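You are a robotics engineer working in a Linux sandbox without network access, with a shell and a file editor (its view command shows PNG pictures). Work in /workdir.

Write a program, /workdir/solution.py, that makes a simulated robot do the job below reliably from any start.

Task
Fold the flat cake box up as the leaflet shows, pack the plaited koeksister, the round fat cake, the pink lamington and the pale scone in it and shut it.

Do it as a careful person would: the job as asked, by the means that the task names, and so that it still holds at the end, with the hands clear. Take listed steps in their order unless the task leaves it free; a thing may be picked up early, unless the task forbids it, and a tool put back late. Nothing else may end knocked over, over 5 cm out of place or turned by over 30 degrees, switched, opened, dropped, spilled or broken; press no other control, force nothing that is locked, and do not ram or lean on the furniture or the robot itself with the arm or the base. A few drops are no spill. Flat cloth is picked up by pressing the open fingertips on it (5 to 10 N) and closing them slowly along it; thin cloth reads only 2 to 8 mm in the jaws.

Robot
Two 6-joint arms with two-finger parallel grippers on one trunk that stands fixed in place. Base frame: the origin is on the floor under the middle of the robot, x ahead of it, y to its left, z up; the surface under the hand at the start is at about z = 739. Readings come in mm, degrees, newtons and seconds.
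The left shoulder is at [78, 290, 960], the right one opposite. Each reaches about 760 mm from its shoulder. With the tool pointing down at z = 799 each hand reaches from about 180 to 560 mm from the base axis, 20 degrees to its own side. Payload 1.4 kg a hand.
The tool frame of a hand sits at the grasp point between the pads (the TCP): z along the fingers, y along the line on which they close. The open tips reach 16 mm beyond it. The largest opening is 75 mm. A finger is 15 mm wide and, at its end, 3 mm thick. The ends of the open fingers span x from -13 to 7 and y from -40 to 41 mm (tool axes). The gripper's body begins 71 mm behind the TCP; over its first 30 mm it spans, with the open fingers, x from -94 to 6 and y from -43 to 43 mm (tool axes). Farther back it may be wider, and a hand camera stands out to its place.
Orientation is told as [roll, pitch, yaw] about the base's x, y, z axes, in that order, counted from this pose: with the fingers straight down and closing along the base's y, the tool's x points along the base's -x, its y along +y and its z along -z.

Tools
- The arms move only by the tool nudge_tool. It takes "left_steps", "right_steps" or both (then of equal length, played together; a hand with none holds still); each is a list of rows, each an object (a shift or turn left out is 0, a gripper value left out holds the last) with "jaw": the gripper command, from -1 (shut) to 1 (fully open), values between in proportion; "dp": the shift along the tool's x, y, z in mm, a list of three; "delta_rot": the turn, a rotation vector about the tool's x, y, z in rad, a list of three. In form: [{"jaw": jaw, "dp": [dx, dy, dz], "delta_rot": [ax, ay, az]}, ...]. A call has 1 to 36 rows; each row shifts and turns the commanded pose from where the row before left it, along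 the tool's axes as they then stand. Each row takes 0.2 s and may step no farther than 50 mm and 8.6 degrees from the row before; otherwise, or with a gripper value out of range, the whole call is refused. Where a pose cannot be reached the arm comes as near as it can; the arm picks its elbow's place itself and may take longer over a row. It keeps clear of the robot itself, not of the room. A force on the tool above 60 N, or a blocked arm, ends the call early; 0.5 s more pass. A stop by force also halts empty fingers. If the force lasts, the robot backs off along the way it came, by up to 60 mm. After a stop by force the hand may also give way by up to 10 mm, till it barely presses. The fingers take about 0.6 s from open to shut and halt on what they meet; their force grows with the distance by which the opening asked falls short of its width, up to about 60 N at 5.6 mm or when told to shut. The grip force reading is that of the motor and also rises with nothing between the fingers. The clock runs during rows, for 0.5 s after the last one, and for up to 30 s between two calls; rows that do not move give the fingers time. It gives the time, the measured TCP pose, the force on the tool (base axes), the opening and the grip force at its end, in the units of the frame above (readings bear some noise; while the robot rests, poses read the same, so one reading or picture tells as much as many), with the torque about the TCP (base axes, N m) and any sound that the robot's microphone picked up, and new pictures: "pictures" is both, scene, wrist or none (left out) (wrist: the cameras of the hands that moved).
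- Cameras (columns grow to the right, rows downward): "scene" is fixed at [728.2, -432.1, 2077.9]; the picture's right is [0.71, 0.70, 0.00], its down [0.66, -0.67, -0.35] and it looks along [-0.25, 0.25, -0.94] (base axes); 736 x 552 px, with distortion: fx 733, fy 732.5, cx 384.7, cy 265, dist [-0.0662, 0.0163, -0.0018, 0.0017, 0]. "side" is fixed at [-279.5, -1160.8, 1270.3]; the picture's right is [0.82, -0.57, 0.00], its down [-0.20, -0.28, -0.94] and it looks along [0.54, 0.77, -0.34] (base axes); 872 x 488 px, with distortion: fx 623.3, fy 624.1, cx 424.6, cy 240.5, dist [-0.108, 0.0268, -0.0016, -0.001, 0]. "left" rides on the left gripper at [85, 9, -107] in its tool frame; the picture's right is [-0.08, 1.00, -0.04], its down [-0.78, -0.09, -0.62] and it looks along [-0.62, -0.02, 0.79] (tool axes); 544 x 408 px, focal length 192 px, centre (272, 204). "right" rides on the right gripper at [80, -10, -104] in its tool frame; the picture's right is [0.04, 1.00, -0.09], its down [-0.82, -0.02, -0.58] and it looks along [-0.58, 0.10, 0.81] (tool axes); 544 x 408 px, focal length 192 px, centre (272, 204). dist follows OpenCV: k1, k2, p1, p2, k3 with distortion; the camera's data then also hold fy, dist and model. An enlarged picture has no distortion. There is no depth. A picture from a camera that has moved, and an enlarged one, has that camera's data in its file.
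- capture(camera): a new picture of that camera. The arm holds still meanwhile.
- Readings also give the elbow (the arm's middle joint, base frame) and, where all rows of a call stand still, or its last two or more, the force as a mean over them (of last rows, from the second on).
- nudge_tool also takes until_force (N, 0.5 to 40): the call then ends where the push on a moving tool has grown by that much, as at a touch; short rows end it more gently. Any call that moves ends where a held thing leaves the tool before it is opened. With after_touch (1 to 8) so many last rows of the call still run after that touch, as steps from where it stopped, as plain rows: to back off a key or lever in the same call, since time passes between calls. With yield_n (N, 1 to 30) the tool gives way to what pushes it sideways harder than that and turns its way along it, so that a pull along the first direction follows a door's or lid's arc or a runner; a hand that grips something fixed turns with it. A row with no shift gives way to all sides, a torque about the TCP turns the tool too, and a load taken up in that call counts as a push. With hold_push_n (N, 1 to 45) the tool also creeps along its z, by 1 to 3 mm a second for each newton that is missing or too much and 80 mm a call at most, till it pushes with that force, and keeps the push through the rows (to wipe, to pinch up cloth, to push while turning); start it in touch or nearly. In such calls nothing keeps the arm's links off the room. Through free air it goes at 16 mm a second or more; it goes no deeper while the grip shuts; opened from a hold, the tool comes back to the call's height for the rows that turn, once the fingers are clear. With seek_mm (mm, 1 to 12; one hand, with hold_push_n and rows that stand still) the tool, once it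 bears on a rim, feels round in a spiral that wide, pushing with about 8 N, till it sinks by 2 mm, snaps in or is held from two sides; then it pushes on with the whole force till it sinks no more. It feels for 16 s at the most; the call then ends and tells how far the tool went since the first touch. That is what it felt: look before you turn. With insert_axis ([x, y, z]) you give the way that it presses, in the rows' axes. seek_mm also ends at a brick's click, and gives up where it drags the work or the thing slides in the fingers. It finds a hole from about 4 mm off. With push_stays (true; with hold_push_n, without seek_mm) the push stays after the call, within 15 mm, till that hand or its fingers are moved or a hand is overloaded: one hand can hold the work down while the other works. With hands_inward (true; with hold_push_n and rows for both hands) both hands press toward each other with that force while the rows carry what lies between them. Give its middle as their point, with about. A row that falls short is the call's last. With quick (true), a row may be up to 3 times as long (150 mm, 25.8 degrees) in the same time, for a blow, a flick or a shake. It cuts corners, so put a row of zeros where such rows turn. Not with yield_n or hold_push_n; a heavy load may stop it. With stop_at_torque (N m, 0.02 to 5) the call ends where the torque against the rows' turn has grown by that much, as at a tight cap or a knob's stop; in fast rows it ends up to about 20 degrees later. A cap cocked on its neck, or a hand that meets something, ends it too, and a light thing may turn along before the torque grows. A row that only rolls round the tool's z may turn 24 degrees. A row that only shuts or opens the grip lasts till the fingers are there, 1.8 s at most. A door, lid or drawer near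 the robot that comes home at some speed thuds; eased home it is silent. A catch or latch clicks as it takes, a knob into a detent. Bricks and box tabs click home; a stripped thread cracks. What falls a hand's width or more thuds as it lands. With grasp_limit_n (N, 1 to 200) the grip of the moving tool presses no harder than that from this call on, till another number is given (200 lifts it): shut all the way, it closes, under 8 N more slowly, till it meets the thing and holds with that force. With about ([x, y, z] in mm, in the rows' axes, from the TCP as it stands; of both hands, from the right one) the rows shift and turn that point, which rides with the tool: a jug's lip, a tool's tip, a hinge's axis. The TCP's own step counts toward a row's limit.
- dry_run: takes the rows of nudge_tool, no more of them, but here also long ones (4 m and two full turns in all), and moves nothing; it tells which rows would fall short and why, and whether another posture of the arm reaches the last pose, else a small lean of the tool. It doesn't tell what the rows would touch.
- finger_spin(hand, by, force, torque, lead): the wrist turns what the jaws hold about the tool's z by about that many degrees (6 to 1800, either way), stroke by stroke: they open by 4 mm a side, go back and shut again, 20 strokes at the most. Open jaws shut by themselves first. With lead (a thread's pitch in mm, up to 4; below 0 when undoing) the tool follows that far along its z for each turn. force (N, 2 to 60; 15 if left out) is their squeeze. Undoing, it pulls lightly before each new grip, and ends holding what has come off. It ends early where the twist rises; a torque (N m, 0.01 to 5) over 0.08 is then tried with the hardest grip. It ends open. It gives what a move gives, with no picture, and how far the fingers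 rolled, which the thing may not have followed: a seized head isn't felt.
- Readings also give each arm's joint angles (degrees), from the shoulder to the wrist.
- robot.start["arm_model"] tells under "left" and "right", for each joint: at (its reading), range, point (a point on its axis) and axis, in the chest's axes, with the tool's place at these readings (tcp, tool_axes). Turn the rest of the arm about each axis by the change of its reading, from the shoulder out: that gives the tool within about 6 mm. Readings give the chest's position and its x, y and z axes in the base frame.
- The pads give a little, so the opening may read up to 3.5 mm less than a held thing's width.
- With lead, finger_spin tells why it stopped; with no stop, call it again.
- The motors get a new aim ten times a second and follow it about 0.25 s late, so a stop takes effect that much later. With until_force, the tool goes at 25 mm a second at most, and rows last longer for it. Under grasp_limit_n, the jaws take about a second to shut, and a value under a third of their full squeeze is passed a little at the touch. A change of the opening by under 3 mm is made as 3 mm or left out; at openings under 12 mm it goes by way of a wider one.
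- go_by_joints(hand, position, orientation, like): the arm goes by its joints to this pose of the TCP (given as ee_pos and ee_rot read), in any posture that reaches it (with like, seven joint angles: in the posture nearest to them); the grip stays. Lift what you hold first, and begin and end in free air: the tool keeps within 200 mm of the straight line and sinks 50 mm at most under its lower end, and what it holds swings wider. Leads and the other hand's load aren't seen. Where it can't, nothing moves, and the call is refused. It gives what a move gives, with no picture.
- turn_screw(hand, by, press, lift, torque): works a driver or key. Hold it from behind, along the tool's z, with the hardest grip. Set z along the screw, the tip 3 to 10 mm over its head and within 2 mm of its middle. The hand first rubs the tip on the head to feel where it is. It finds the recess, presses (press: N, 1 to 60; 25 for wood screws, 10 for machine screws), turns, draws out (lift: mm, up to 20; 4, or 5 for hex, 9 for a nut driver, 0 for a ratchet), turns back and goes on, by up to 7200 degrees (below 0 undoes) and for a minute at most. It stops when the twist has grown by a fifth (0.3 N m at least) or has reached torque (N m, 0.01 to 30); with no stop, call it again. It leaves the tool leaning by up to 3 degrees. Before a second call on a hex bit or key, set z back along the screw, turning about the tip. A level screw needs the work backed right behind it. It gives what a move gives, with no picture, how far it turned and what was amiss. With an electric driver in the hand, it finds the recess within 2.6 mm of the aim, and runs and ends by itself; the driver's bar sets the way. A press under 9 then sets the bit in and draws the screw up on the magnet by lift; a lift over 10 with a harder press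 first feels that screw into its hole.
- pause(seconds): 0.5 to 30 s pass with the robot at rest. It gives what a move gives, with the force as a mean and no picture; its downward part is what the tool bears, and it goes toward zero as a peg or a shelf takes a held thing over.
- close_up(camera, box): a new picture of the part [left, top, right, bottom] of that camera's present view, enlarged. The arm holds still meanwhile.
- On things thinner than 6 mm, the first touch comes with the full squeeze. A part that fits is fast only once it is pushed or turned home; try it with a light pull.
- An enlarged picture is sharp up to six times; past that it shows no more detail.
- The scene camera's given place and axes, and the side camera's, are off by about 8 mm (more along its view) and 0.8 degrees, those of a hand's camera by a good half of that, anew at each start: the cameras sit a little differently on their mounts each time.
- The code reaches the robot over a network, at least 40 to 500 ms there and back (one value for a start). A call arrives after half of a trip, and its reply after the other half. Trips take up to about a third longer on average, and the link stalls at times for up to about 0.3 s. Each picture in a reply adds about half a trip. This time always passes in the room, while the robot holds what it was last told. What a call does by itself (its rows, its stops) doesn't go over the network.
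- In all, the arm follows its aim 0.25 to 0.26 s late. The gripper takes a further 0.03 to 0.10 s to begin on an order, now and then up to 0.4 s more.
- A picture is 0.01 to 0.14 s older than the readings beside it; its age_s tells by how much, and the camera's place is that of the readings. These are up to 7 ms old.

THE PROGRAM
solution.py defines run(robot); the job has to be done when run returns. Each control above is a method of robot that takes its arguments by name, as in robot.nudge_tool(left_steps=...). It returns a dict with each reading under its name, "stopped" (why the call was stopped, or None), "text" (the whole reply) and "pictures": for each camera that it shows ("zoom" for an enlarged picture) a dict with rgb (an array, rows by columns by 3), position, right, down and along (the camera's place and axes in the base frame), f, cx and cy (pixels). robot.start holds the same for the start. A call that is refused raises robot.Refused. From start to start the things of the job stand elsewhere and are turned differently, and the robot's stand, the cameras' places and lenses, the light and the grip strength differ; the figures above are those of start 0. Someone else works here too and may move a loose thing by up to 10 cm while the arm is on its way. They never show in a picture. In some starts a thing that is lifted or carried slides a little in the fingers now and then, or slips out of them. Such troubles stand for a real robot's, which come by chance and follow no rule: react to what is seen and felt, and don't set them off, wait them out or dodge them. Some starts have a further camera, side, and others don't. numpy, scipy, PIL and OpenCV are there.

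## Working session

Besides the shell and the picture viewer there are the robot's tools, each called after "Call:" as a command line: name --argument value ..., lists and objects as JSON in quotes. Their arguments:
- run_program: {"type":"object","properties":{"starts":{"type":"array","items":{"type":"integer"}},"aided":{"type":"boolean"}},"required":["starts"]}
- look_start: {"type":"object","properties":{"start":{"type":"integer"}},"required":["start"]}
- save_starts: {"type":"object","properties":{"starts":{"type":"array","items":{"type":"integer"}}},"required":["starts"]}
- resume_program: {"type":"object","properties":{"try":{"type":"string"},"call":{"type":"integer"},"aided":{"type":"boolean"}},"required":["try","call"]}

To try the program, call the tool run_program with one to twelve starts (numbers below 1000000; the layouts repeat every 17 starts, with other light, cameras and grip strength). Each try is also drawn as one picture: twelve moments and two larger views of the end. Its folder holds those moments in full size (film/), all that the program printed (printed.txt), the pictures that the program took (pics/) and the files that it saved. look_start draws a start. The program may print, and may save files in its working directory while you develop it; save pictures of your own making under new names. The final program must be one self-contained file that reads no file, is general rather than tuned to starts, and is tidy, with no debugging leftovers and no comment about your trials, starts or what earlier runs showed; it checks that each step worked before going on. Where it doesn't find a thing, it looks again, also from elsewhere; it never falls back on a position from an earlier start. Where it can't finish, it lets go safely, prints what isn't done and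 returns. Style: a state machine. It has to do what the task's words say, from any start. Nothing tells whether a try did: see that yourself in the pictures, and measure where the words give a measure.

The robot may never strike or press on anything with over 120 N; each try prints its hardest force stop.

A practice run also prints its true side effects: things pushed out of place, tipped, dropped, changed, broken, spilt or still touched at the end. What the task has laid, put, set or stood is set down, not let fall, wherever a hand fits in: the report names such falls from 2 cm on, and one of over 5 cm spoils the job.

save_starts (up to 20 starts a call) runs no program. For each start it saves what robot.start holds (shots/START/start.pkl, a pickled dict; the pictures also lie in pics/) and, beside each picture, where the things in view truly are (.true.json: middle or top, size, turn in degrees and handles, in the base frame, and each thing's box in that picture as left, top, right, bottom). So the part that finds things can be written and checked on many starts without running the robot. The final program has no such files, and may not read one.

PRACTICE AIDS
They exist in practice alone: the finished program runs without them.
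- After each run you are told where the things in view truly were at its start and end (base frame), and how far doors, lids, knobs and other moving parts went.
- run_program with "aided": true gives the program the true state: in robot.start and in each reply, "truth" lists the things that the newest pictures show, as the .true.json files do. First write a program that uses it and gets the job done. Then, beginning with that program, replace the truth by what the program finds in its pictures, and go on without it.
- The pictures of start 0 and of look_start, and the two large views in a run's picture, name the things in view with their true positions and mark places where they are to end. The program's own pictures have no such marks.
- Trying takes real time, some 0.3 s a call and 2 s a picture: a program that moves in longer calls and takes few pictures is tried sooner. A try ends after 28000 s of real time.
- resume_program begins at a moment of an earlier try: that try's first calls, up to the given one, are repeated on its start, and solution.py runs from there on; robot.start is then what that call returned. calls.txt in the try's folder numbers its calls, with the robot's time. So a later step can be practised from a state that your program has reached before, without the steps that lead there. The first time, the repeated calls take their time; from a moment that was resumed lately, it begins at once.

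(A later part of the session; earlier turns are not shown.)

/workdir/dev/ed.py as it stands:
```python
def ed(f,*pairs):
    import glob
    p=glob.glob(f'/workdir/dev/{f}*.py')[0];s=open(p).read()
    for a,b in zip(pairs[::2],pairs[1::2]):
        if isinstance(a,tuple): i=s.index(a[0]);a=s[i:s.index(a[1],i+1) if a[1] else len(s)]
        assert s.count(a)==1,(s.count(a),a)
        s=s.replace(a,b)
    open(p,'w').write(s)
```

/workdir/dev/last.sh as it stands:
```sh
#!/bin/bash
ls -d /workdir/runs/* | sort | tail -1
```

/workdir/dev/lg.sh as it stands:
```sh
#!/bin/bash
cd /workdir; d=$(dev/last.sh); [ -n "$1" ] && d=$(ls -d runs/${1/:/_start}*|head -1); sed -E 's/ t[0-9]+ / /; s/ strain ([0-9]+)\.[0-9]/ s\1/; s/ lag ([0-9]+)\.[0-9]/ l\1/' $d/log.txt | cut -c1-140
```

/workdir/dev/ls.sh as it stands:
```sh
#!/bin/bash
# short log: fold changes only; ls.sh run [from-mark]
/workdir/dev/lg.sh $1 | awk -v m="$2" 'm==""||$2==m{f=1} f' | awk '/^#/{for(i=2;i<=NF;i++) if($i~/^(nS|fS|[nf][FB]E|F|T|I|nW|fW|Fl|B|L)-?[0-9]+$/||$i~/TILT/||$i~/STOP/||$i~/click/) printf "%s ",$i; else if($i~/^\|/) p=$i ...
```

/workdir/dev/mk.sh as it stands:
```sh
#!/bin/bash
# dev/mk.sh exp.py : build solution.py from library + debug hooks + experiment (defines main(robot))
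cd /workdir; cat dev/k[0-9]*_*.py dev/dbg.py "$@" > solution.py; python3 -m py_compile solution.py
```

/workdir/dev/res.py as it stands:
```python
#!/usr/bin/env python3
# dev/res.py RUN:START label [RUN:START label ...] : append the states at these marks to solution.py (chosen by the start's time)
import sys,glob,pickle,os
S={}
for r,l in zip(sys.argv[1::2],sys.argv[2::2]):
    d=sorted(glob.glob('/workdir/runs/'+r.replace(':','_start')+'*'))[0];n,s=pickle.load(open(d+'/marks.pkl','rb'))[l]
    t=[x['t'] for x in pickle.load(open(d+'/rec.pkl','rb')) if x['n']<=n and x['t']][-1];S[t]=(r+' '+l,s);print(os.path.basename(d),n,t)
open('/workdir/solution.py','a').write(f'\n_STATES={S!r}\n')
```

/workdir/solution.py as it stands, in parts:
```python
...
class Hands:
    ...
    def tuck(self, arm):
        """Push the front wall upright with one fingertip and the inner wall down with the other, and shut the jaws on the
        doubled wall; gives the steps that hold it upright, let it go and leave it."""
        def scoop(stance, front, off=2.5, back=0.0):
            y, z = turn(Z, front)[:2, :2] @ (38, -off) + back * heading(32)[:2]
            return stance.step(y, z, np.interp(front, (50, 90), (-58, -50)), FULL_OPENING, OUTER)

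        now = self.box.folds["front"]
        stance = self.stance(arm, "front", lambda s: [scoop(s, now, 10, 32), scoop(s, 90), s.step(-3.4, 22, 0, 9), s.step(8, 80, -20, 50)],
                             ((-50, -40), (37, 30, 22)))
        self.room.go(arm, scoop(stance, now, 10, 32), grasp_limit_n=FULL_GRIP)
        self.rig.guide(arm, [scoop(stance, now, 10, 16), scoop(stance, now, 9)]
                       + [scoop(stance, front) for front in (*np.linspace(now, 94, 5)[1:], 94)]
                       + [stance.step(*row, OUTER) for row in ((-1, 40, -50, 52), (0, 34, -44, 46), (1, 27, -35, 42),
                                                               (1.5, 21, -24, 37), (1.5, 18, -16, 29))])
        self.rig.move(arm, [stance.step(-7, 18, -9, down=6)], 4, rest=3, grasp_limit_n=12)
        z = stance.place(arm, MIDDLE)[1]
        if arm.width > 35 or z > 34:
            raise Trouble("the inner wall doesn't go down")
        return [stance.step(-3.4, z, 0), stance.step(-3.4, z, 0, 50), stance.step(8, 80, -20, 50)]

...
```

```bash
cd /workdir && for s in 4 13; do dev/lg.sh 070:$s | grep -B7 -A1 'TROUBLE stopped' | cut -c1-130; done; sed -n '/    def stance/,/    def take/p' dev/k5_fold.py
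```

```text
stance far side 14.0 [86.5  0.   0. ] [-10.   0.   0.]
#119 r[104 2 36] F[-4 -1 0] w74
#120 r[103 5 3] F[-5 0 22] w74
#121 r[103 5 2] F[-1 0 20] w62 g12 |421,-237 y0
#122 r[114 4 33] F[0 1 5] w44 g5 |410,-237 y0 nS90 fS61 STOP:stopped in row 25 (right hand): the force on the tool passed
#123 (r w37 g14) r[102 3 24] F[-1 0 0] w37 g14 |413,-237 y0 fS65
#124 l[-172 384 204] F[0 0 0] w75 (r w36 g12)
TROUBLE stopped in row 25 (right hand): the force on the tool passed its limit at 60 N (the readings are from after the stop); the
== fold_sides7 124 cpu 27.5
#109 r[107 1 23] F[-14 0 1] w75
#110 r[107 1 3] F[-7 -1 22] w74
#111 r[108 1 2] F[-10 -1 21] w60 g10 |417,-235 y1
#112 r[101 1 17] F[5 -1 22] w56 g10 fS42
#113 r[118 2 36] F[3 -2 0] w44 |410,-236 y1 fS20 STOP:stopped in row 2 (right hand): the force on the tool passed
#114 r[106 -1 22] F[-1 0 -3] w28
#115 l[-151 385 195] F[0 -1 0] w75
TROUBLE stopped in row 2 (right hand): the force on the tool passed its limit at 60 N (the readings are from after the stop); the 
== fold_sides6 115 cpu 22.5
    def stance(self, arm, name, steps, choices=None, moving=None):
        """The easiest way for the arm to stand at a crease and take steps(stance)."""
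        (places, pitches, backs), best = (*(choices or STANCES[name]), (180, 0))[:3], (-np.inf, None)
        for (k, along), (m, pitch), back in itertools.product(enumerate(places), enumerate(pitches), backs):
            if best[0] < 14 - 1.5 * (k + m):
                stance = Stance(self.crease_frame(name, along), back, pitch)
                ease = self.room.ease(arm, steps(stance), moving or [n for n in PANELS if name in lineage(n)])
                best = max(best, (min(ease, 14) - 1.5 * (k + m) - 100 * (ease < 0), stance), key=lambda pair: pair[0])
        if best[0] < -50:
            raise OutOfReach("the %s hand can't get at the %s" % (arm.side, name))
        self.box.touched.append(name)
        log('stance',name,best[0],apply(inv(self.box.pose),best[1].frame[:3,3]),best[1].axes[:,0]*10)
        return best[1]

    def pry(self, arm, name, most=None):
        """Stand one fingertip on the card behind a crease, pinch the panel's edge with the other, and lever it up, if
        need be to a given angle at most. An unbroken crease takes a harder pinch; an edge that has slipped before is
        taken with the fingertip's whole width."""
        reach, height = self.edge(name)
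        slipped = height < 6 and name in self.box.touched
        squeeze, top = 22 if slipped else 16 if height < 6 else 12, 27.0 if slipped and name == "top" else 38.0
        inside = np.clip(67 - reach, 11, 16 if height < 6 else 45)
        wide = min(FULL_OPENING, inside + reach + 8)
        lean = -np.degrees(1.5 * CARD / (wide - 8))

        def hand(stance, width, roll, down=0.0, inward=0.0):
            return stance.step(-inside, 0 if down else CARD, roll, width, INNER, inward, down)

        stance = self.stance(arm, name, lambda s: [above(hand(s, wide, lean), height + 22), hand(s, wide, lean, 24),
                                                   hand(s, reach, top - 6, 22)], slipped and (STANCES[name][0], (0,)))
        top = min(top, top + arm.joints(hand(stance, reach, top, 22))[1] / 1.5)
        press = max([24] + [down for down in (28, 33) if height < 14 and self.room.ease(arm, [hand(stance, wide, lean, down)], PANELS) > 0])
        shut = inside * cosd(top) + np.hypot(reach, height) * cosd(most - top) if most else 0
        way = [(15, 70), (13, 40), (1, 20)] if name == "front" else [(0, height + 25)]
        way = [stance.step(out - inside, z, lean, wide, INNER) for out, z in way]
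        self.room.go(arm, way[0], grasp_limit_n=FULL_GRIP)
        self.rig.move(arm, way[1:] + touch_down(lambda down: hand(stance, wide, lean, down)), 20, rest=1)
        for _ in range(6):
            width = arm.width
            self.rig.move(arm, [hand(stance, width - 8, lean, 21)], 20, shut, 3, grasp_limit_n=squeeze)
            if width - arm.width < 0.5 or arm.grip > 0.6 * squeeze:
                break
        slow = np.r_[np.arange(lean, 4, 0.5 if height < 6 else 2), np.arange(4, 20, 1.2)] if height < 14 else [4]
        self.rig.move(arm, [hand(stance, arm.width - inside * roll / 55, roll, np.interp(roll, (14, 38), (press, 22)), 3)
                            for roll in (*slow, *np.arange(top, slow[-1], -3.5)[::-1])], 30, shut)
        self.rig.wait(3)
        inside = -stance.place(arm, INNER)[0]
        self.rig.move(arm, [hand(stance, arm.width + more, top - 1, 16 - more / 2) for more in (4, 8, 13)]
                      + [hand(stance, width, roll, 8) for width, roll in np.linspace((arm.width + 13, top), (FULL_OPENING, 20), 6)[1:]]
                      + [hand(stance, FULL_OPENING, 15), above(hand(stance, FULL_OPENING, 5), height + 32)], 20)
        self.expect(name, 24 + 0.85 * np.degrees(np.arctan2(height, reach)))

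    def take(self, arm, name, later):
```

```bash
cd /workdir && for s in 1 9 11 13 2; do dev/ls.sh 070:$s fold_front | awk '/== fold_wings /{print; exit} {print}' | sed 's/<[^>]*> //g' | tr '\n' ' ' | sed 's/== fold_wings[0-9]* [0-9]*/;/g' | cut -c1-900; echo; done
```

```text
 == fold_front 364 [14.0] fW38 fW42 fW19 |377,-132 y-4 ; [14.0] fW84 fW46 |378,-132 y-4 ; [14.0] fW53 fW76 fW89 fW158 fW91 |379,-133 y-3 ; [-5.7] nW1 |375,-134 y-4 ; TROUBLE the right hand can't get at the near wing  ; place [ 383.  -114.8  740. ] 1.0 [14.0] |401,-129 y1 ; [14.0] nW43 nW46 nW22 |401,-129 y1 ; [14.0] nW106 nW131 nW72 |400,-130 y1 ; [14.0] nW98 nW130 nW166 nW98 |399,-130 y1 ;  ; 

 == fold_front 369 [14.0] fW18 |390,-132 y-4 ; [14.0] fW68 fW39 |384,-129 y-6 ; [14.0] fW45 fW84 fW156 fW89 |385,-128 y-6 ; [14.0] fW117 fW142 fW168 fW100 |386,-128 y-6 ; TROUBLE the right hand can't get at the near wing  ; place [ 418.7 -149.2  739.6] 1.0 [14.0] |414,-132 y0 ; [14.0] nW1 nW43 nW20 |414,-132 y1 ; [14.0] nW79 nW67 nW40 |423,-131 y1 ; [14.0] nW44 nW81 nW89 nW156 nW89 |420,-131 y1 ;  ; 

 == fold_front 395 [14.0] fW17 |415,-145 y-6 ; [14.0] fW83 fW86 fW46 |414,-145 y-7 ; [14.0] fW56 fW156 fW90 |415,-145 y-7 ; [14.0] fW114 fW140 fW164 fW168 fW100  ; [-5.9] |414,-146 y-7 ; TROUBLE the right hand can't get at the near wing  ; place [ 433.  -112.1  741.1] 1.0 [14.0] |435,-141 y1 ; [14.0] nW40 nW44 nW21 |436,-140 y1 ; [14.0] nW88 nW74 nW42 |435,-140 y1 ; [14.0] nW153 nW154 nW88 |434,-140 y1 ; [14.0] nW103 nW134 nW165 nW98  ;  ; 

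 == fold_front 368 [14.0] fW44 fW42 fW20 |396,-139 y-4 ; [14.0] fW80 fW44 |397,-140 y-4 ; [14.0] fW128 fW154 fW88  ; [14.0] fW109 fW138 fW166 fW99  ; [-0.5] |396,-140 y-5 ; TROUBLE the right hand can't get at the near wing  ; place [ 416.4 -144.   738.6] 1.0 [14.0] nS90 |414,-134 y1 ; [14.0] nW47 fBE89 nW45 nW20 |415,-132 y2 ; [14.0] nW80 nW44  ; [14.0] nW143 nW158 nW90  ;  ; 

 == fold_front 426 place [ 425.5 -110.9  742.7] -2.0 [14.0] |415,-132 y-2 ; [14.0] fW4 |416,-132 y-1 ; [14.0] fW6 fW43 fW49 fW24 |409,-133 y-2 ; [14.0] fW97 fW127 fW70 |401,-131 y-3 ; [14.0] fW95 fW125 fW164 fW96 |401,-132 y-3 ; [-1.5] nW1 nW41 nW44 nW21  ; [-1.2] nW141 nW79  ; [14.0] nW98 nW136 nW165 nW98 |400,-132 y-3 ;  ; 
```

```bash
cd /workdir && python3 - <<'E'
exec(open('/workdir/dev/ed.py').read())
ed('k5','if arm.width > 35 or z > 34:','if arm.width > 35 or z > 38:')
E
dev/mk.sh dev/x5.py && python3 -m pyflakes solution.py 2>/dev/null | head -5; python3 dev/res.py 070:3 raise_back && python3 dev/fake.py 3 | tail -3 | cut -c1-200; dev/mk.sh dev/x5.py
```

```text
070_start3 537 1293.1
Trouble in packing the cakes: the box isn't to be seen
Trouble in packing the cakes: the box isn't to be seen
Not done: packing the cakes; putting the tray back; shutting the lid; seating the lid
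```

Call:
run_program --starts '[3,6,7,10,14,15,16,1020,4321,55555]' --aided true

```text
start 3: the program ran to its end; ended at 1568 s after 668 calls; force stops 0; side effects: none; picture: runs/074_start3/film.png
truly, at the start (base frame, mm): flat cake box middle [473.0, -204.0, 741.0], turned 153.0 degrees; plaited koeksister middle [720.0, 63.0, 753.0], turned -69.0 degrees; flat cake box inside top [473.0, -206.0, 742.0], turned 153.0 degrees; round fat cake middle [653.0, 80.0, 757.0], turned 106.0 degrees; pink lamington middle [593.0, 143.0, 758.0], turned -46.0 degrees; pale scone middle [519.0, 159.0, 756.0], turned -23.0 degrees; flat cake box right back ear middle [325.0, -249.0, 741.0], turned to 0.0 degrees (shut 90.0, open 0.0); flat cake box right side middle [373.0, -154.0, 741.0], turned to 0.0 degrees (shut 90.0, open 0.0); flat cake box back wall middle [425.0, -300.0, 741.0], turned to -0.0 degrees (shut 90.0, open 0.0); flat cake box right lid wing middle [287.0, -348.0, 741.0], turned to 0.0 degrees (shut 90.0, open 0.0); flat cake box lid middle [379.0, -391.0, 741.0], turned to 0.0 degrees (shut 90.0, open 0.0); flat cake box right front ear middle [422.0, -58.0, 741.0], turned to -0.0 degrees (shut 90.0, open 0.0); flat cake box front wall middle [522.0, -108.0, 741.0], turned to -0.0 degrees (shut 90.0, open 0.0); flat cake box left back ear middle [525.0, -350.0, 741.0], turned to 0.0 degrees (shut 90.0, open 0.0); flat cake box left side middle [574.0, -255.0, 741.0], turned to -0.0 degrees (shut 90.0, open 0.0); flat cake box wall top middle [534.0, -83.0, 741.0], turned to -0.0 degrees (shut 90.0, open 0.0)
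truly, at the end (base frame, mm): flat cake box middle [420.0, -103.0, 741.0], turned 179.0 degrees; plaited koeksister middle [396.0, -75.0, 752.0], turned -1.0 degrees; flat cake box inside top [419.0, -105.0, 742.0], turned 179.0 degrees; round fat cake middle [380.0, -138.0, 756.0], turned 34.0 degrees; pink lamington middle [468.0, -74.0, 756.0], turned 0.0 degrees; pale scone middle [457.0, -141.0, 755.0], turned -14.0 degrees; flat cake box right back ear middle [360.0, -181.0, 766.0], turned to 89.5 degrees (shut 90.0, open 0.0); flat cake box right lid wing middle [340.0, -105.0, 774.0], turned to 97.7 degrees (shut 90.0, open 0.0); flat cake box right side middle [333.0, -101.0, 766.0], turned to 90.2 degrees (shut 90.0, open 0.0); flat cake box lid middle [419.0, -110.0, 793.0], turned to 91.4 degrees (shut 90.0, open 0.0); flat cake box back wall middle [418.0, -186.0, 766.0], turned to 87.5 degrees (shut 90.0, open 0.0); flat cake box right front ear middle [364.0, -24.0, 766.0], turned to 89.6 degrees (shut 90.0, open 0.0); flat cake box wall top middle [421.0, -25.0, 792.0], turned to 80.2 degrees (shut 90.0, open 0.0); flat cake box left back ear middle [476.0, -183.0, 767.0], turned to 89.5 degrees (shut 90.0, open 0.0); flat cake box lid flap middle [421.0, -33.0, 773.0], turned to 88.1 degrees (shut 90.0, open 0.0); flat cake box inner wall middle [421.0, -28.0, 768.0], turned to 98.9 degrees (shut 90.0, open 0.0)
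truly, parts that move: flat cake box right back ear turns from 90 (shut) to 0 (open) degrees: 0 at the start, -76.2 to 157.8 on the way, 89.5 at the end; flat cake box right side turns from 90 (shut) to 0 (open) degrees: 0 at the start, 0 to 160.2 on the way, 90.2 at the end; flat cake box back wall turns from 90 (shut) to 0 (open) degrees: -0 at the start, -1.1 to 90.5 on the way, 87.5 at the end; flat cake box right lid wing turns from 90 (shut) to 0 (open) degrees: 0 at the start, 0 to 166 on the way, 97.7 at the end; flat cake box lid turns from 90 (shut) to 0 (open) degrees: 0 at the start, -0.3 to 91.4 on the way, 91.4 at the end; flat cake box right front ear turns from 90 (shut) to 0 (open) degrees: -0 at the start, -76.2 to 157.7 on the way, 89.6 at the end; flat cake box front wall turns from 90 (shut) to 0 (open) degrees: -0 at the start, -0.6 to 90.6 on the way, 89.5 at the end; flat cake box left back ear turns from 90 (shut) to 0 (open) degrees: 0 at the start, -78.2 to 151.5 on the way, 89.5 at the end
The box is folded, packed and shut.

start 6: the program ran to its end; ended at 1832 s after 829 calls; force stops 0; side effects: none; picture: runs/074_start6/film.png
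truly, at the start (base frame, mm): flat cake box middle [411.0, -185.0, 751.0], turned 176.0 degrees; plaited koeksister middle [770.0, 264.0, 763.0], turned -70.0 degrees; flat cake box inside top [411.0, -186.0, 752.0], turned 176.0 degrees; round fat cake middle [636.0, 118.0, 767.0], turned -33.0 degrees; pink lamington middle [656.0, 190.0, 766.0], turned -139.0 degrees; pale scone middle [703.0, 241.0, 766.0], turned 69.0 degrees; flat cake box right side middle [299.0, -176.0, 751.0], turned to -0.0 degrees (shut 90.0, open 0.0); flat cake box right front ear middle [307.0, -69.0, 751.0], turned to -0.0 degrees (shut 90.0, open 0.0); flat cake box inner wall middle [423.0, -20.0, 751.0], turned to -0.0 degrees (shut 90.0, open 0.0); flat cake box front wall middle [419.0, -78.0, 751.0], turned to -0.0 degrees (shut 90.0, open 0.0); flat cake box right back ear middle [291.0, -283.0, 751.0], turned to 0.0 degrees (shut 90.0, open 0.0); flat cake box wall top middle [421.0, -49.0, 751.0], turned to -0.0 degrees (shut 90.0, open 0.0); flat cake box back wall middle [403.0, -291.0, 751.0], turned to -0.0 degrees (shut 90.0, open 0.0); flat cake box left side middle [523.0, -193.0, 751.0], turned to 0.0 degrees (shut 90.0, open 0.0); flat cake box left front ear middle [531.0, -86.0, 751.0], turned to -0.0 degrees (shut 90.0, open 0.0); flat cake box right lid wing middle [294.0, -389.0, 751.0], turned to 0.0 degrees (shut 90.0, open 0.0)
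truly, at the end (base frame, mm): flat cake box middle [356.0, 29.0, 751.0], turned 173.0 degrees; plaited koeksister middle [352.0, 85.0, 762.0], turned 175.0 degrees; flat cake box inside top [355.0, 28.0, 752.0], turned 173.0 degrees; round fat cake middle [413.0, 27.0, 766.0], turned -52.0 degrees; pink lamington middle [422.0, 72.0, 765.0], turned 173.0 degrees; pale scone middle [364.0, 40.0, 765.0], turned 38.0 degrees; flat cake box right front ear middle [309.0, 114.0, 777.0], turned to 89.6 degrees (shut 90.0, open 0.0); flat cake box wall top middle [365.0, 107.0, 802.0], turned to 91.2 degrees (shut 90.0, open 0.0); flat cake box right side middle [270.0, 40.0, 777.0], turned to 90.0 degrees (shut 90.0, open 0.0); flat cake box front wall middle [366.0, 111.0, 777.0], turned to 89.4 degrees (shut 90.0, open 0.0); flat cake box inner wall middle [365.0, 104.0, 777.0], turned to 88.0 degrees (shut 90.0, open 0.0); flat cake box right lid wing middle [267.0, -46.0, 866.0], turned to 98.8 degrees (shut 90.0, open 0.0); flat cake box lid flap middle [346.0, -46.0, 948.0], turned to 64.6 degrees (shut 90.0, open 0.0); flat cake box left front ear middle [422.0, 100.0, 776.0], turned to 89.6 degrees (shut 90.0, open 0.0); flat cake box lid middle [343.0, -75.0, 866.0], turned to 48.0 degrees (shut 90.0, open 0.0); flat cake box right back ear middle [288.0, -42.0, 776.0], turned to 88.9 degrees (shut 90.0, open 0.0)
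truly, parts that move: flat cake box right side turns from 90 (shut) to 0 (open) degrees: -0 at the start, -0 to 160.2 on the way, 90 at the end; flat cake box right front ear turns from 90 (shut) to 0 (open) degrees: -0 at the start, -75.8 to 157.9 on the way, 89.6 at the end; flat cake box inner wall turns from 90 (shut) to 0 (open) degrees: -0 at the start, -0 to 151.3 on the way, 88 at the end; flat cake box front wall turns from 90 (shut) to 0 (open) degrees: -0 at the start, -1.2 to 91.6 on the way, 89.4 at the end; flat cake box right back ear turns from 90 (shut) to 0 (open) degrees: 0 at the start, -75.8 to 156.7 on the way, 88.9 at the end; flat cake box wall top turns from 90 (shut) to 0 (open) degrees: -0 at the start, -0.8 to 94.1 on the way, 91.2 at the end; flat cake box back wall turns from 90 (shut) to 0 (open) degrees: -0 at the start, -1 to 90.5 on the way, 86 at the end; flat cake box left side turns from 90 (shut) to 0 (open) degrees: 0 at the start, 0 to 162.5 on the way, 90.2 at the end
Trouble in shutting the lid: something holds the right hand back
Trouble in shutting the lid: the right hand can't get at the far side
Trouble in shutting the lid: the right hand can't get at the far side
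Trouble in shutting the lid: something holds the right hand back
Not done: shutting the lid; seating the lid

start 7: the program ran to its end; ended at 1631 s after 699 calls; force stops 0; side effects: none; picture: runs/074_start7/film.png
truly, at the start (base frame, mm): flat cake box middle [411.0, -175.0, 743.0], turned -171.0 degrees; plaited koeksister middle [565.0, 146.0, 755.0], turned 133.0 degrees; flat cake box inside top [411.0, -177.0, 744.0], turned -171.0 degrees; round fat cake middle [622.0, 191.0, 759.0], turned 60.0 degrees; pink lamington middle [650.0, 273.0, 759.0], turned 62.0 degrees; pale scone middle [704.0, 330.0, 759.0], turned 31.0 degrees; flat cake box right front ear middle [283.0, -87.0, 743.0], turned to -0.0 degrees (shut 90.0, open 0.0); flat cake box front wall middle [394.0, -70.0, 743.0], turned to -0.0 degrees (shut 90.0, open 0.0); flat cake box wall top middle [389.0, -41.0, 743.0], turned to -0.0 degrees (shut 90.0, open 0.0); flat cake box inner wall middle [385.0, -13.0, 743.0], turned to 0.0 degrees (shut 90.0, open 0.0); flat cake box right side middle [300.0, -193.0, 743.0], turned to 0.0 degrees (shut 90.0, open 0.0); flat cake box left front ear middle [504.0, -51.0, 743.0], turned to -0.0 degrees (shut 90.0, open 0.0); flat cake box left side middle [522.0, -157.0, 743.0], turned to 0.0 degrees (shut 90.0, open 0.0); flat cake box right back ear middle [318.0, -299.0, 743.0], turned to 0.0 degrees (shut 90.0, open 0.0); flat cake box back wall middle [428.0, -281.0, 743.0], turned to -0.0 degrees (shut 90.0, open 0.0); flat cake box left back ear middle [539.0, -263.0, 743.0], turned to 0.0 degrees (shut 90.0, open 0.0)
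truly, at the end (base frame, mm): flat cake box middle [424.0, -149.0, 743.0], turned -160.0 degrees; plaited koeksister middle [414.0, -158.0, 754.0], turned -165.0 degrees; flat cake box inside top [424.0, -150.0, 744.0], turned -160.0 degrees; round fat cake middle [475.0, -172.0, 758.0], turned 56.0 degrees; pink lamington middle [477.0, -114.0, 758.0], turned 107.0 degrees; pale scone middle [413.0, -208.0, 758.0], turned -34.0 degrees; flat cake box right lid wing middle [375.0, -244.0, 855.0], turned to 98.4 degrees (shut 90.0, open 0.0); flat cake box lid flap middle [442.0, -197.0, 935.0], turned to 62.8 degrees (shut 90.0, open 0.0); flat cake box right side middle [342.0, -179.0, 769.0], turned to 88.9 degrees (shut 90.0, open 0.0); flat cake box lid middle [456.0, -235.0, 857.0], turned to 52.7 degrees (shut 90.0, open 0.0); flat cake box right back ear middle [396.0, -243.0, 769.0], turned to 89.0 degrees (shut 90.0, open 0.0); flat cake box right front ear middle [343.0, -95.0, 769.0], turned to 89.6 degrees (shut 90.0, open 0.0); flat cake box wall top middle [397.0, -75.0, 795.0], turned to 80.5 degrees (shut 90.0, open 0.0); flat cake box inner wall middle [398.0, -78.0, 770.0], turned to 98.6 degrees (shut 90.0, open 0.0); flat cake box front wall middle [396.0, -72.0, 769.0], turned to 89.5 degrees (shut 90.0, open 0.0); flat cake box left lid wing middle [523.0, -190.0, 855.0], turned to 99.0 degrees (shut 90.0, open 0.0)
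truly, parts that move: flat cake box right front ear turns from 90 (shut) to 0 (open) degrees: -0 at the start, -75.1 to 157 on the way, 89.6 at the end; flat cake box front wall turns from 90 (shut) to 0 (open) degrees: -0 at the start, -2.7 to 90.6 on the way, 89.5 at the end; flat cake box wall top turns from 90 (shut) to 0 (open) degrees: -0 at the start, -1.9 to 82.5 on the way, 80.5 at the end; flat cake box inner wall turns from 90 (shut) to 0 (open) degrees: 0 at the start, 0 to 130.1 on the way, 98.6 at the end; flat cake box right side turns from 90 (shut) to 0 (open) degrees: 0 at the start, 0 to 160.1 on the way, 88.9 at the end; flat cake box left front ear turns from 90 (shut) to 0 (open) degrees: -0 at the start, -74.9 to 149.4 on the way, 89.6 at the end; flat cake box left side turns from 90 (shut) to 0 (open) degrees: 0 at the start, 0 to 160 on the way, 88.9 at the end; flat cake box right back ear turns from 90 (shut) to 0 (open) degrees: 0 at the start, -75.1 to 157.5 on the way, 89 at the end
Trouble in packing the cakes: the lamington isn't where it was
Trouble in packing the cakes: the round cake isn't in the fingers
Trouble in shutting the lid: the right hand can't get at the far side
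Trouble in shutting the lid: something holds the right hand back
Trouble in shutting the lid: something holds the right hand back
Trouble in shutting the lid: the right hand can't get at the far side
Trouble in shutting the lid: the right hand can't get at the far side
Not done: shutting the lid; seating the lid

start 10: the program ran to its end; ended at 1536 s after 688 calls; force stops 0; side effects: cake box hangs over the edge; picture: runs/074_start10/film.png
truly, at the start (base frame, mm): flat cake box middle [457.0, -255.0, 748.0], turned 174.0 degrees; plaited koeksister middle [677.0, 206.0, 761.0], turned 43.0 degrees; flat cake box inside top [457.0, -256.0, 750.0], turned 174.0 degrees; round fat cake middle [601.0, 217.0, 765.0], turned -177.0 degrees; pink lamington middle [523.0, 229.0, 765.0], turned -86.0 degrees; pale scone middle [431.0, 240.0, 764.0], turned -129.0 degrees; flat cake box right front ear middle [356.0, -137.0, 748.0], turned to -0.0 degrees (shut 90.0, open 0.0); flat cake box right side middle [345.0, -244.0, 748.0], turned to 0.0 degrees (shut 90.0, open 0.0); flat cake box front wall middle [468.0, -148.0, 748.0], turned to -0.0 degrees (shut 90.0, open 0.0); flat cake box wall top middle [471.0, -119.0, 748.0], turned to -0.0 degrees (shut 90.0, open 0.0); flat cake box inner wall middle [473.0, -91.0, 748.0], turned to -0.0 degrees (shut 90.0, open 0.0); flat cake box right back ear middle [335.0, -350.0, 748.0], turned to 0.0 degrees (shut 90.0, open 0.0); flat cake box back wall middle [446.0, -361.0, 748.0], turned to -0.0 degrees (shut 90.0, open 0.0); flat cake box left front ear middle [579.0, -159.0, 748.0], turned to -0.0 degrees (shut 90.0, open 0.0); enamel cake tray middle [556.0, 208.0, 753.0], turned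 79.0 degrees; flat cake box left side middle [569.0, -266.0, 748.0], turned to 0.0 degrees (shut 90.0, open 0.0)
truly, at the end (base frame, mm): flat cake box middle [347.0, 57.0, 748.0], turned -163.0 degrees; plaited koeksister middle [317.0, 76.0, 760.0], turned 17.0 degrees; flat cake box inside top [348.0, 55.0, 750.0], turned -163.0 degrees; round fat cake middle [393.0, 32.0, 764.0], turned 164.0 degrees; pink lamington middle [390.0, 101.0, 764.0], turned -73.0 degrees; pale scone middle [323.0, 11.0, 763.0], turned -175.0 degrees; flat cake box wall top middle [324.0, 132.0, 799.0], turned to 92.3 degrees (shut 90.0, open 0.0); flat cake box right front ear middle [269.0, 115.0, 774.0], turned to 89.6 degrees (shut 90.0, open 0.0); flat cake box front wall middle [323.0, 135.0, 774.0], turned to 89.5 degrees (shut 90.0, open 0.0); flat cake box inner wall middle [325.0, 128.0, 774.0], turned to 86.9 degrees (shut 90.0, open 0.0); flat cake box lid flap middle [369.0, -13.0, 945.0], turned to 64.5 degrees (shut 90.0, open 0.0); flat cake box right side middle [265.0, 31.0, 774.0], turned to 90.5 degrees (shut 90.0, open 0.0); flat cake box right lid wing middle [296.0, -47.0, 864.0], turned to 97.4 degrees (shut 90.0, open 0.0); flat cake box left front ear middle [378.0, 149.0, 774.0], turned to 89.6 degrees (shut 90.0, open 0.0); flat cake box lid middle [378.0, -42.0, 863.0], turned to 48.4 degrees (shut 90.0, open 0.0); flat cake box right back ear middle [315.0, -35.0, 774.0], turned to 89.2 degrees (shut 90.0, open 0.0)
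truly, parts that move: flat cake box right front ear turns from 90 (shut) to 0 (open) degrees: -0 at the start, -75.3 to 157.5 on the way, 89.6 at the end; flat cake box right side turns from 90 (shut) to 0 (open) degrees: 0 at the start, 0 to 160 on the way, 90.5 at the end; flat cake box front wall turns from 90 (shut) to 0 (open) degrees: -0 at the start, -2.6 to 90.6 on the way, 89.5 at the end; flat cake box wall top turns from 90 (shut) to 0 (open) degrees: -0 at the start, -1.4 to 93.9 on the way, 92.3 at the end; flat cake box inner wall turns from 90 (shut) to 0 (open) degrees: -0 at the start, -0 to 137.7 on the way, 86.9 at the end; flat cake box right back ear turns from 90 (shut) to 0 (open) degrees: 0 at the start, -75.3 to 157.4 on the way, 89.2 at the end; flat cake box back wall turns from 90 (shut) to 0 (open) degrees: -0 at the start, -0.6 to 90.5 on the way, 86.6 at the end; flat cake box left front ear turns from 90 (shut) to 0 (open) degrees: -0 at the start, -74.9 to 156.1 on the way, 89.6 at the end
Trouble in shutting the lid: the right arm fell short
Trouble in shutting the lid: something holds the right hand back
Trouble in shutting the lid: the right hand can't get at the far side
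Trouble in shutting the lid: the right hand can't get at the far side
Trouble in shutting the lid: the right hand can't get at the far side
Trouble in shutting the lid: the right hand can't get at the far side
Not done: shutting the lid; seating the lid

start 14: the program ran to its end; ended at 1535 s after 646 calls; force stops 0; side effects: none; picture: runs/074_start14/film.png
truly, at the start (base frame, mm): flat cake box middle [435.0, -64.0, 751.0], turned -167.0 degrees; plaited koeksister middle [632.0, 373.0, 763.0], turned -33.0 degrees; flat cake box inside top [435.0, -66.0, 752.0], turned -167.0 degrees; round fat cake middle [468.0, 205.0, 767.0], turned 146.0 degrees; pink lamington middle [521.0, 248.0, 767.0], turned 125.0 degrees; pale scone middle [574.0, 318.0, 766.0], turned -100.0 degrees; flat cake box right front ear middle [302.0, 16.0, 751.0], turned to -0.0 degrees (shut 90.0, open 0.0); flat cake box right side middle [326.0, -89.0, 751.0], turned to 0.0 degrees (shut 90.0, open 0.0); flat cake box front wall middle [412.0, 40.0, 751.0], turned to -0.0 degrees (shut 90.0, open 0.0); flat cake box wall top middle [405.0, 68.0, 751.0], turned to -0.0 degrees (shut 90.0, open 0.0); flat cake box inner wall middle [399.0, 96.0, 751.0], turned to -0.0 degrees (shut 90.0, open 0.0); flat cake box right back ear middle [349.0, -193.0, 751.0], turned to 0.0 degrees (shut 90.0, open 0.0); flat cake box back wall middle [458.0, -169.0, 751.0], turned to -0.0 degrees (shut 90.0, open 0.0); flat cake box left front ear middle [521.0, 65.0, 751.0], turned to -0.0 degrees (shut 90.0, open 0.0); flat cake box left side middle [544.0, -40.0, 751.0], turned to 0.0 degrees (shut 90.0, open 0.0); flat cake box right lid wing middle [382.0, -294.0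, 751.0], turned to 0.0 degrees (shut 90.0, open 0.0)
truly, at the end (base frame, mm): flat cake box middle [410.0, -112.0, 751.0], turned -178.0 degrees; plaited koeksister middle [386.0, -88.0, 762.0], turned 2.0 degrees; flat cake box inside top [411.0, -114.0, 752.0], turned -178.0 degrees; round fat cake middle [450.0, -147.0, 766.0], turned 130.0 degrees; pink lamington middle [457.0, -85.0, 766.0], turned 91.0 degrees; pale scone middle [377.0, -151.0, 765.0], turned -138.0 degrees; flat cake box right back ear middle [355.0, -192.0, 776.0], turned to 89.5 degrees (shut 90.0, open 0.0); flat cake box back wall middle [413.0, -195.0, 776.0], turned to 87.5 degrees (shut 90.0, open 0.0); flat cake box right lid wing middle [329.0, -118.0, 781.0], turned to 92.0 degrees (shut 90.0, open 0.0); flat cake box right side middle [324.0, -114.0, 776.0], turned to 90.4 degrees (shut 90.0, open 0.0); flat cake box lid middle [411.0, -119.0, 801.0], turned to 92.9 degrees (shut 90.0, open 0.0); flat cake box left back ear middle [470.0, -189.0, 776.0], turned to 89.5 degrees (shut 90.0, open 0.0); flat cake box right front ear middle [351.0, -35.0, 776.0], turned to 89.6 degrees (shut 90.0, open 0.0); flat cake box wall top middle [408.0, -33.0, 802.0], turned to 82.1 degrees (shut 90.0, open 0.0); flat cake box front wall middle [408.0, -30.0, 776.0], turned to 89.5 degrees (shut 90.0, open 0.0); flat cake box inner wall middle [408.0, -37.0, 778.0], turned to 97.1 degrees (shut 90.0, open 0.0)
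truly, parts that move: flat cake box right front ear turns from 90 (shut) to 0 (open) degrees: -0 at the start, -73.6 to 157.5 on the way, 89.6 at the end; flat cake box right side turns from 90 (shut) to 0 (open) degrees: 0 at the start, 0 to 159.5 on the way, 90.4 at the end; flat cake box front wall turns from 90 (shut) to 0 (open) degrees: -0 at the start, -0.8 to 91.7 on the way, 89.5 at the end; flat cake box wall top turns from 90 (shut) to 0 (open) degrees: -0 at the start, -0.5 to 83.5 on the way, 82.1 at the end; flat cake box inner wall turns from 90 (shut) to 0 (open) degrees: -0 at the start, -0 to 138.4 on the way, 97.1 at the end; flat cake box right back ear turns from 90 (shut) to 0 (open) degrees: 0 at the start, -73.6 to 157.3 on the way, 89.5 at the end; flat cake box back wall turns from 90 (shut) to 0 (open) degrees: -0 at the start, -1.3 to 90.5 on the way, 87.5 at the end; flat cake box left front ear turns from 90 (shut) to 0 (open) degrees: -0 at the start, -72.9 to 156.3 on the way, 89.6 at the end
Trouble in folding the lid's wings: the right hand can't get at the near wing
The box is folded, packed and shut.

start 15: the program ran to its end; ended at 1460 s after 638 calls; force stops 0; side effects: none; picture: runs/074_start15/film.png
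truly, at the start (base frame, mm): flat cake box middle [467.0, -192.0, 750.0], turned 144.0 degrees; plaited koeksister middle [426.0, 120.0, 762.0], turned -31.0 degrees; flat cake box inside top [466.0, -194.0, 751.0], turned 144.0 degrees; round fat cake middle [422.0, 192.0, 766.0], turned 60.0 degrees; pink lamington middle [424.0, 260.0, 766.0], turned 8.0 degrees; pale scone middle [386.0, 328.0, 765.0], turned -100.0 degrees; enamel cake tray middle [409.0, 232.0, 754.0], turned 3.0 degrees; flat cake box right side middle [376.0, -126.0, 750.0], turned to 0.0 degrees (shut 90.0, open 0.0); flat cake box right back ear middle [313.0, -212.0, 750.0], turned to 0.0 degrees (shut 90.0, open 0.0); flat cake box right front ear middle [440.0, -39.0, 750.0], turned to -0.0 degrees (shut 90.0, open 0.0); flat cake box right lid wing middle [259.0, -304.0, 750.0], turned to 0.0 degrees (shut 90.0, open 0.0); flat cake box back wall middle [403.0, -279.0, 750.0], turned to -0.0 degrees (shut 90.0, open 0.0); flat cake box front wall middle [530.0, -106.0, 750.0], turned to -0.0 degrees (shut 90.0, open 0.0); flat cake box lid middle [343.0, -361.0, 750.0], turned to 0.0 degrees (shut 90.0, open 0.0); flat cake box wall top middle [547.0, -82.0, 750.0], turned to -0.0 degrees (shut 90.0, open 0.0); flat cake box inner wall middle [564.0, -60.0, 750.0], turned to -0.0 degrees (shut 90.0, open 0.0)
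truly, at the end (base frame, mm): flat cake box middle [395.0, -122.0, 750.0], turned 178.0 degrees; plaited koeksister middle [373.0, -96.0, 761.0], turned -4.0 degrees; flat cake box inside top [395.0, -124.0, 751.0], turned 178.0 degrees; round fat cake middle [359.0, -155.0, 765.0], turned 39.0 degrees; pink lamington middle [444.0, -99.0, 765.0], turned -2.0 degrees; pale scone middle [432.0, -163.0, 764.0], turned -173.0 degrees; flat cake box right back ear middle [335.0, -199.0, 775.0], turned to 89.5 degrees (shut 90.0, open 0.0); flat cake box back wall middle [393.0, -205.0, 775.0], turned to 87.6 degrees (shut 90.0, open 0.0); flat cake box right lid wing middle [316.0, -124.0, 780.0], turned to 98.1 degrees (shut 90.0, open 0.0); flat cake box lid middle [395.0, -129.0, 800.0], turned to 93.1 degrees (shut 90.0, open 0.0); flat cake box right side middle [309.0, -120.0, 775.0], turned to 89.7 degrees (shut 90.0, open 0.0); flat cake box left back ear middle [451.0, -202.0, 775.0], turned to 89.5 degrees (shut 90.0, open 0.0); enamel cake tray middle [408.0, 231.0, 754.0], turned 3.0 degrees; flat cake box left lid wing middle [477.0, -129.0, 780.0], turned to 91.9 degrees (shut 90.0, open 0.0); flat cake box left side middle [482.0, -125.0, 775.0], turned to 89.7 degrees (shut 90.0, open 0.0); flat cake box wall top middle [398.0, -44.0, 800.0], turned to 92.7 degrees (shut 90.0, open 0.0)
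truly, parts that move: flat cake box right side turns from 90 (shut) to 0 (open) degrees: 0 at the start, 0 to 159.6 on the way, 89.7 at the end; flat cake box right back ear turns from 90 (shut) to 0 (open) degrees: 0 at the start, -73.9 to 157.9 on the way, 89.5 at the end; flat cake box right front ear turns from 90 (shut) to 0 (open) degrees: -0 at the start, -73.9 to 157.6 on the way, 89.6 at the end; flat cake box right lid wing turns from 90 (shut) to 0 (open) degrees: 0 at the start, 0 to 166.5 on the way, 98.1 at the end; flat cake box back wall turns from 90 (shut) to 0 (open) degrees: -0 at the start, -0.7 to 90.5 on the way, 87.6 at the end; flat cake box front wall turns from 90 (shut) to 0 (open) degrees: -0 at the start, -1.6 to 90.7 on the way, 89.5 at the end; flat cake box lid turns from 90 (shut) to 0 (open) degrees: 0 at the start, -0.3 to 93.1 on the way, 93.1 at the end; flat cake box wall top turns from 90 (shut) to 0 (open) degrees: -0 at the start, -0.4 to 94.4 on the way, 92.7 at the end
Trouble in packing the cakes: the koeksister isn't in the fingers
The box is folded, packed and shut.

start 16: the program ran to its end; ended at 1789 s after 670 calls; force stops 0; side effects: none; picture: runs/074_start16/film.png
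truly, at the start (base frame, mm): flat cake box middle [425.0, -161.0, 744.0], turned 170.0 degrees; plaited koeksister middle [507.0, 145.0, 756.0], turned 33.0 degrees; flat cake box inside top [425.0, -163.0, 745.0], turned 170.0 degrees; round fat cake middle [321.0, 291.0, 761.0], turned -87.0 degrees; pink lamington middle [374.0, 252.0, 759.0], turned -103.0 degrees; pale scone middle [431.0, 198.0, 760.0], turned -85.0 degrees; enamel cake tray middle [413.0, 222.0, 748.0], turned 43.0 degrees; flat cake box right front ear middle [333.0, -36.0, 744.0], turned to -0.0 degrees (shut 90.0, open 0.0); flat cake box right side middle [315.0, -142.0, 744.0], turned to 0.0 degrees (shut 90.0, open 0.0); flat cake box front wall middle [444.0, -56.0, 744.0], turned to -0.0 degrees (shut 90.0, open 0.0); flat cake box right back ear middle [296.0, -247.0, 744.0], turned to 0.0 degrees (shut 90.0, open 0.0); flat cake box wall top middle [449.0, -27.0, 744.0], turned to -0.0 degrees (shut 90.0, open 0.0); flat cake box inner wall middle [453.0, 1.0, 744.0], turned to -0.0 degrees (shut 90.0, open 0.0); flat cake box back wall middle [407.0, -267.0, 744.0], turned to -0.0 degrees (shut 90.0, open 0.0); flat cake box right lid wing middle [288.0, -353.0, 744.0], turned to 0.0 degrees (shut 90.0, open 0.0); flat cake box left front ear middle [554.0, -75.0, 744.0], turned to -0.0 degrees (shut 90.0, open 0.0)
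truly, at the end (base frame, mm): flat cake box middle [428.0, -132.0, 744.0], turned -176.0 degrees; plaited koeksister middle [403.0, -110.0, 756.0], turned 4.0 degrees; flat cake box inside top [428.0, -134.0, 745.0], turned -176.0 degrees; round fat cake middle [392.0, -173.0, 760.0], turned -136.0 degrees; pink lamington middle [472.0, -111.0, 759.0], turned -177.0 degrees; pale scone middle [467.0, -166.0, 759.0], turned -77.0 degrees; flat cake box right back ear middle [375.0, -214.0, 769.0], turned to 89.5 degrees (shut 90.0, open 0.0); enamel cake tray middle [413.0, 222.0, 748.0], turned 43.0 degrees; flat cake box right front ear middle [365.0, -58.0, 769.0], turned to 89.6 degrees (shut 90.0, open 0.0); flat cake box back wall middle [434.0, -214.0, 769.0], turned to 87.7 degrees (shut 90.0, open 0.0); flat cake box wall top middle [422.0, -54.0, 795.0], turned to 92.2 degrees (shut 90.0, open 0.0); flat cake box front wall middle [422.0, -50.0, 769.0], turned to 89.4 degrees (shut 90.0, open 0.0); flat cake box right lid wing middle [347.0, -142.0, 772.0], turned to 91.9 degrees (shut 90.0, open 0.0); flat cake box inner wall middle [422.0, -57.0, 769.0], turned to 87.0 degrees (shut 90.0, open 0.0); flat cake box right side middle [341.0, -138.0, 769.0], turned to 89.7 degrees (shut 90.0, open 0.0); flat cake box lid flap middle [423.0, -62.0, 768.0], turned to 85.2 degrees (shut 90.0, open 0.0)
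truly, parts that move: flat cake box right front ear turns from 90 (shut) to 0 (open) degrees: -0 at the start, -76.4 to 157.4 on the way, 89.6 at the end; flat cake box right side turns from 90 (shut) to 0 (open) degrees: 0 at the start, 0 to 160.3 on the way, 89.7 at the end; flat cake box front wall turns from 90 (shut) to 0 (open) degrees: -0 at the start, -2.9 to 90.6 on the way, 89.4 at the end; flat cake box right back ear turns from 90 (shut) to 0 (open) degrees: 0 at the start, -76.4 to 157.1 on the way, 89.5 at the end; flat cake box wall top turns from 90 (shut) to 0 (open) degrees: -0 at the start, -0.5 to 93.8 on the way, 92.2 at the end; flat cake box inner wall turns from 90 (shut) to 0 (open) degrees: -0 at the start, -0 to 134.6 on the way, 87 at the end; flat cake box back wall turns from 90 (shut) to 0 (open) degrees: -0 at the start, -0.3 to 90.5 on the way, 87.7 at the end; flat cake box right lid wing turns from 90 (shut) to 0 (open) degrees: 0 at the start, 0 to 160.9 on the way, 91.9 at the end
Trouble in folding the lid's wings: the right hand can't get at the near wing
Trouble in seating the lid: the flap or a wing is outside the box
Trouble in seating the lid: the flap or a wing is outside the box
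Trouble in seating the lid: the flap or a wing is outside the box
Trouble in seating the lid: the flap or a wing is outside the box
Trouble in seating the lid: the flap or a wing is outside the box
Not done: seating the lid

start 1020: the program ran to its end; ended at 1680 s after 650 calls; force stops 0; side effects: none; picture: runs/074_start1020/film.png
truly, at the start (base frame, mm): flat cake box middle [359.0, -237.0, 740.0], turned 178.0 degrees; plaited koeksister middle [391.0, 74.0, 753.0], turned -19.0 degrees; flat cake box inside top [359.0, -239.0, 742.0], turned 178.0 degrees; round fat cake middle [437.0, 127.0, 758.0], turned -175.0 degrees; pink lamington middle [520.0, 161.0, 758.0], turned -27.0 degrees; pale scone middle [551.0, 233.0, 756.0], turned 106.0 degrees; flat cake box front wall middle [362.0, -130.0, 740.0], turned to -0.0 degrees (shut 90.0, open 0.0); flat cake box right front ear middle [250.0, -126.0, 740.0], turned to -0.0 degrees (shut 90.0, open 0.0); flat cake box wall top middle [363.0, -101.0, 740.0], turned to -0.0 degrees (shut 90.0, open 0.0); flat cake box inner wall middle [364.0, -72.0, 740.0], turned to -0.0 degrees (shut 90.0, open 0.0); flat cake box right side middle [247.0, -234.0, 740.0], turned to 0.0 degrees (shut 90.0, open 0.0); flat cake box left front ear middle [474.0, -133.0, 740.0], turned to -0.0 degrees (shut 90.0, open 0.0); flat cake box left side middle [471.0, -240.0, 740.0], turned to 0.0 degrees (shut 90.0, open 0.0); flat cake box back wall middle [356.0, -344.0, 740.0], turned to -0.0 degrees (shut 90.0, open 0.0); flat cake box right back ear middle [244.0, -340.0, 740.0], turned to 0.0 degrees (shut 90.0, open 0.0); enamel cake tray middle [485.0, 144.0, 745.0], turned -49.0 degrees
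truly, at the end (base frame, mm): flat cake box middle [429.0, -131.0, 740.0], turned 180.0 degrees; plaited koeksister middle [408.0, -107.0, 752.0], turned -1.0 degrees; flat cake box inside top [429.0, -133.0, 742.0], turned 180.0 degrees; round fat cake middle [394.0, -169.0, 757.0], turned 173.0 degrees; pink lamington middle [478.0, -107.0, 756.0], turned -2.0 degrees; pale scone middle [468.0, -166.0, 755.0], turned 84.0 degrees; flat cake box right lid wing middle [349.0, -135.0, 769.0], turned to 97.4 degrees (shut 90.0, open 0.0); flat cake box right back ear middle [371.0, -209.0, 766.0], turned to 89.8 degrees (shut 90.0, open 0.0); flat cake box right side middle [343.0, -131.0, 766.0], turned to 90.7 degrees (shut 90.0, open 0.0); flat cake box lid middle [429.0, -138.0, 788.0], turned to 94.6 degrees (shut 90.0, open 0.0); flat cake box back wall middle [428.0, -214.0, 766.0], turned to 87.7 degrees (shut 90.0, open 0.0); flat cake box right front ear middle [373.0, -52.0, 766.0], turned to 89.6 degrees (shut 90.0, open 0.0); flat cake box wall top middle [429.0, -53.0, 792.0], turned to 79.1 degrees (shut 90.0, open 0.0); flat cake box left back ear middle [486.0, -210.0, 765.0], turned to 89.6 degrees (shut 90.0, open 0.0); flat cake box lid flap middle [429.0, -61.0, 764.0], turned to 85.2 degrees (shut 90.0, open 0.0); flat cake box inner wall middle [429.0, -57.0, 768.0], turned to 99.9 degrees (shut 90.0, open 0.0)
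truly, parts that move: flat cake box front wall turns from 90 (shut) to 0 (open) degrees: -0 at the start, -2.2 to 90.7 on the way, 89.6 at the end; flat cake box right front ear turns from 90 (shut) to 0 (open) degrees: -0 at the start, -69.8 to 157.6 on the way, 89.6 at the end; flat cake box wall top turns from 90 (shut) to 0 (open) degrees: -0 at the start, -0.5 to 81.2 on the way, 79.1 at the end; flat cake box inner wall turns from 90 (shut) to 0 (open) degrees: -0 at the start, -0 to 137.8 on the way, 99.9 at the end; flat cake box right side turns from 90 (shut) to 0 (open) degrees: 0 at the start, 0 to 158.8 on the way, 90.7 at the end; flat cake box left front ear turns from 90 (shut) to 0 (open) degrees: -0 at the start, -71.3 to 152 on the way, 89.6 at the end; flat cake box left side turns from 90 (shut) to 0 (open) degrees: 0 at the start, 0 to 158.9 on the way, 91.4 at the end; flat cake box back wall turns from 90 (shut) to 0 (open) degrees: -0 at the start, -1.1 to 90.5 on the way, 87.7 at the end
Trouble in folding the lid's wings: the right hand can't get at the near wing
The box is folded, packed and shut.

start 4321: the program ran to its end; ended at 1631 s after 715 calls; force stops 0; side effects: none; picture: runs/074_start4321/film.png
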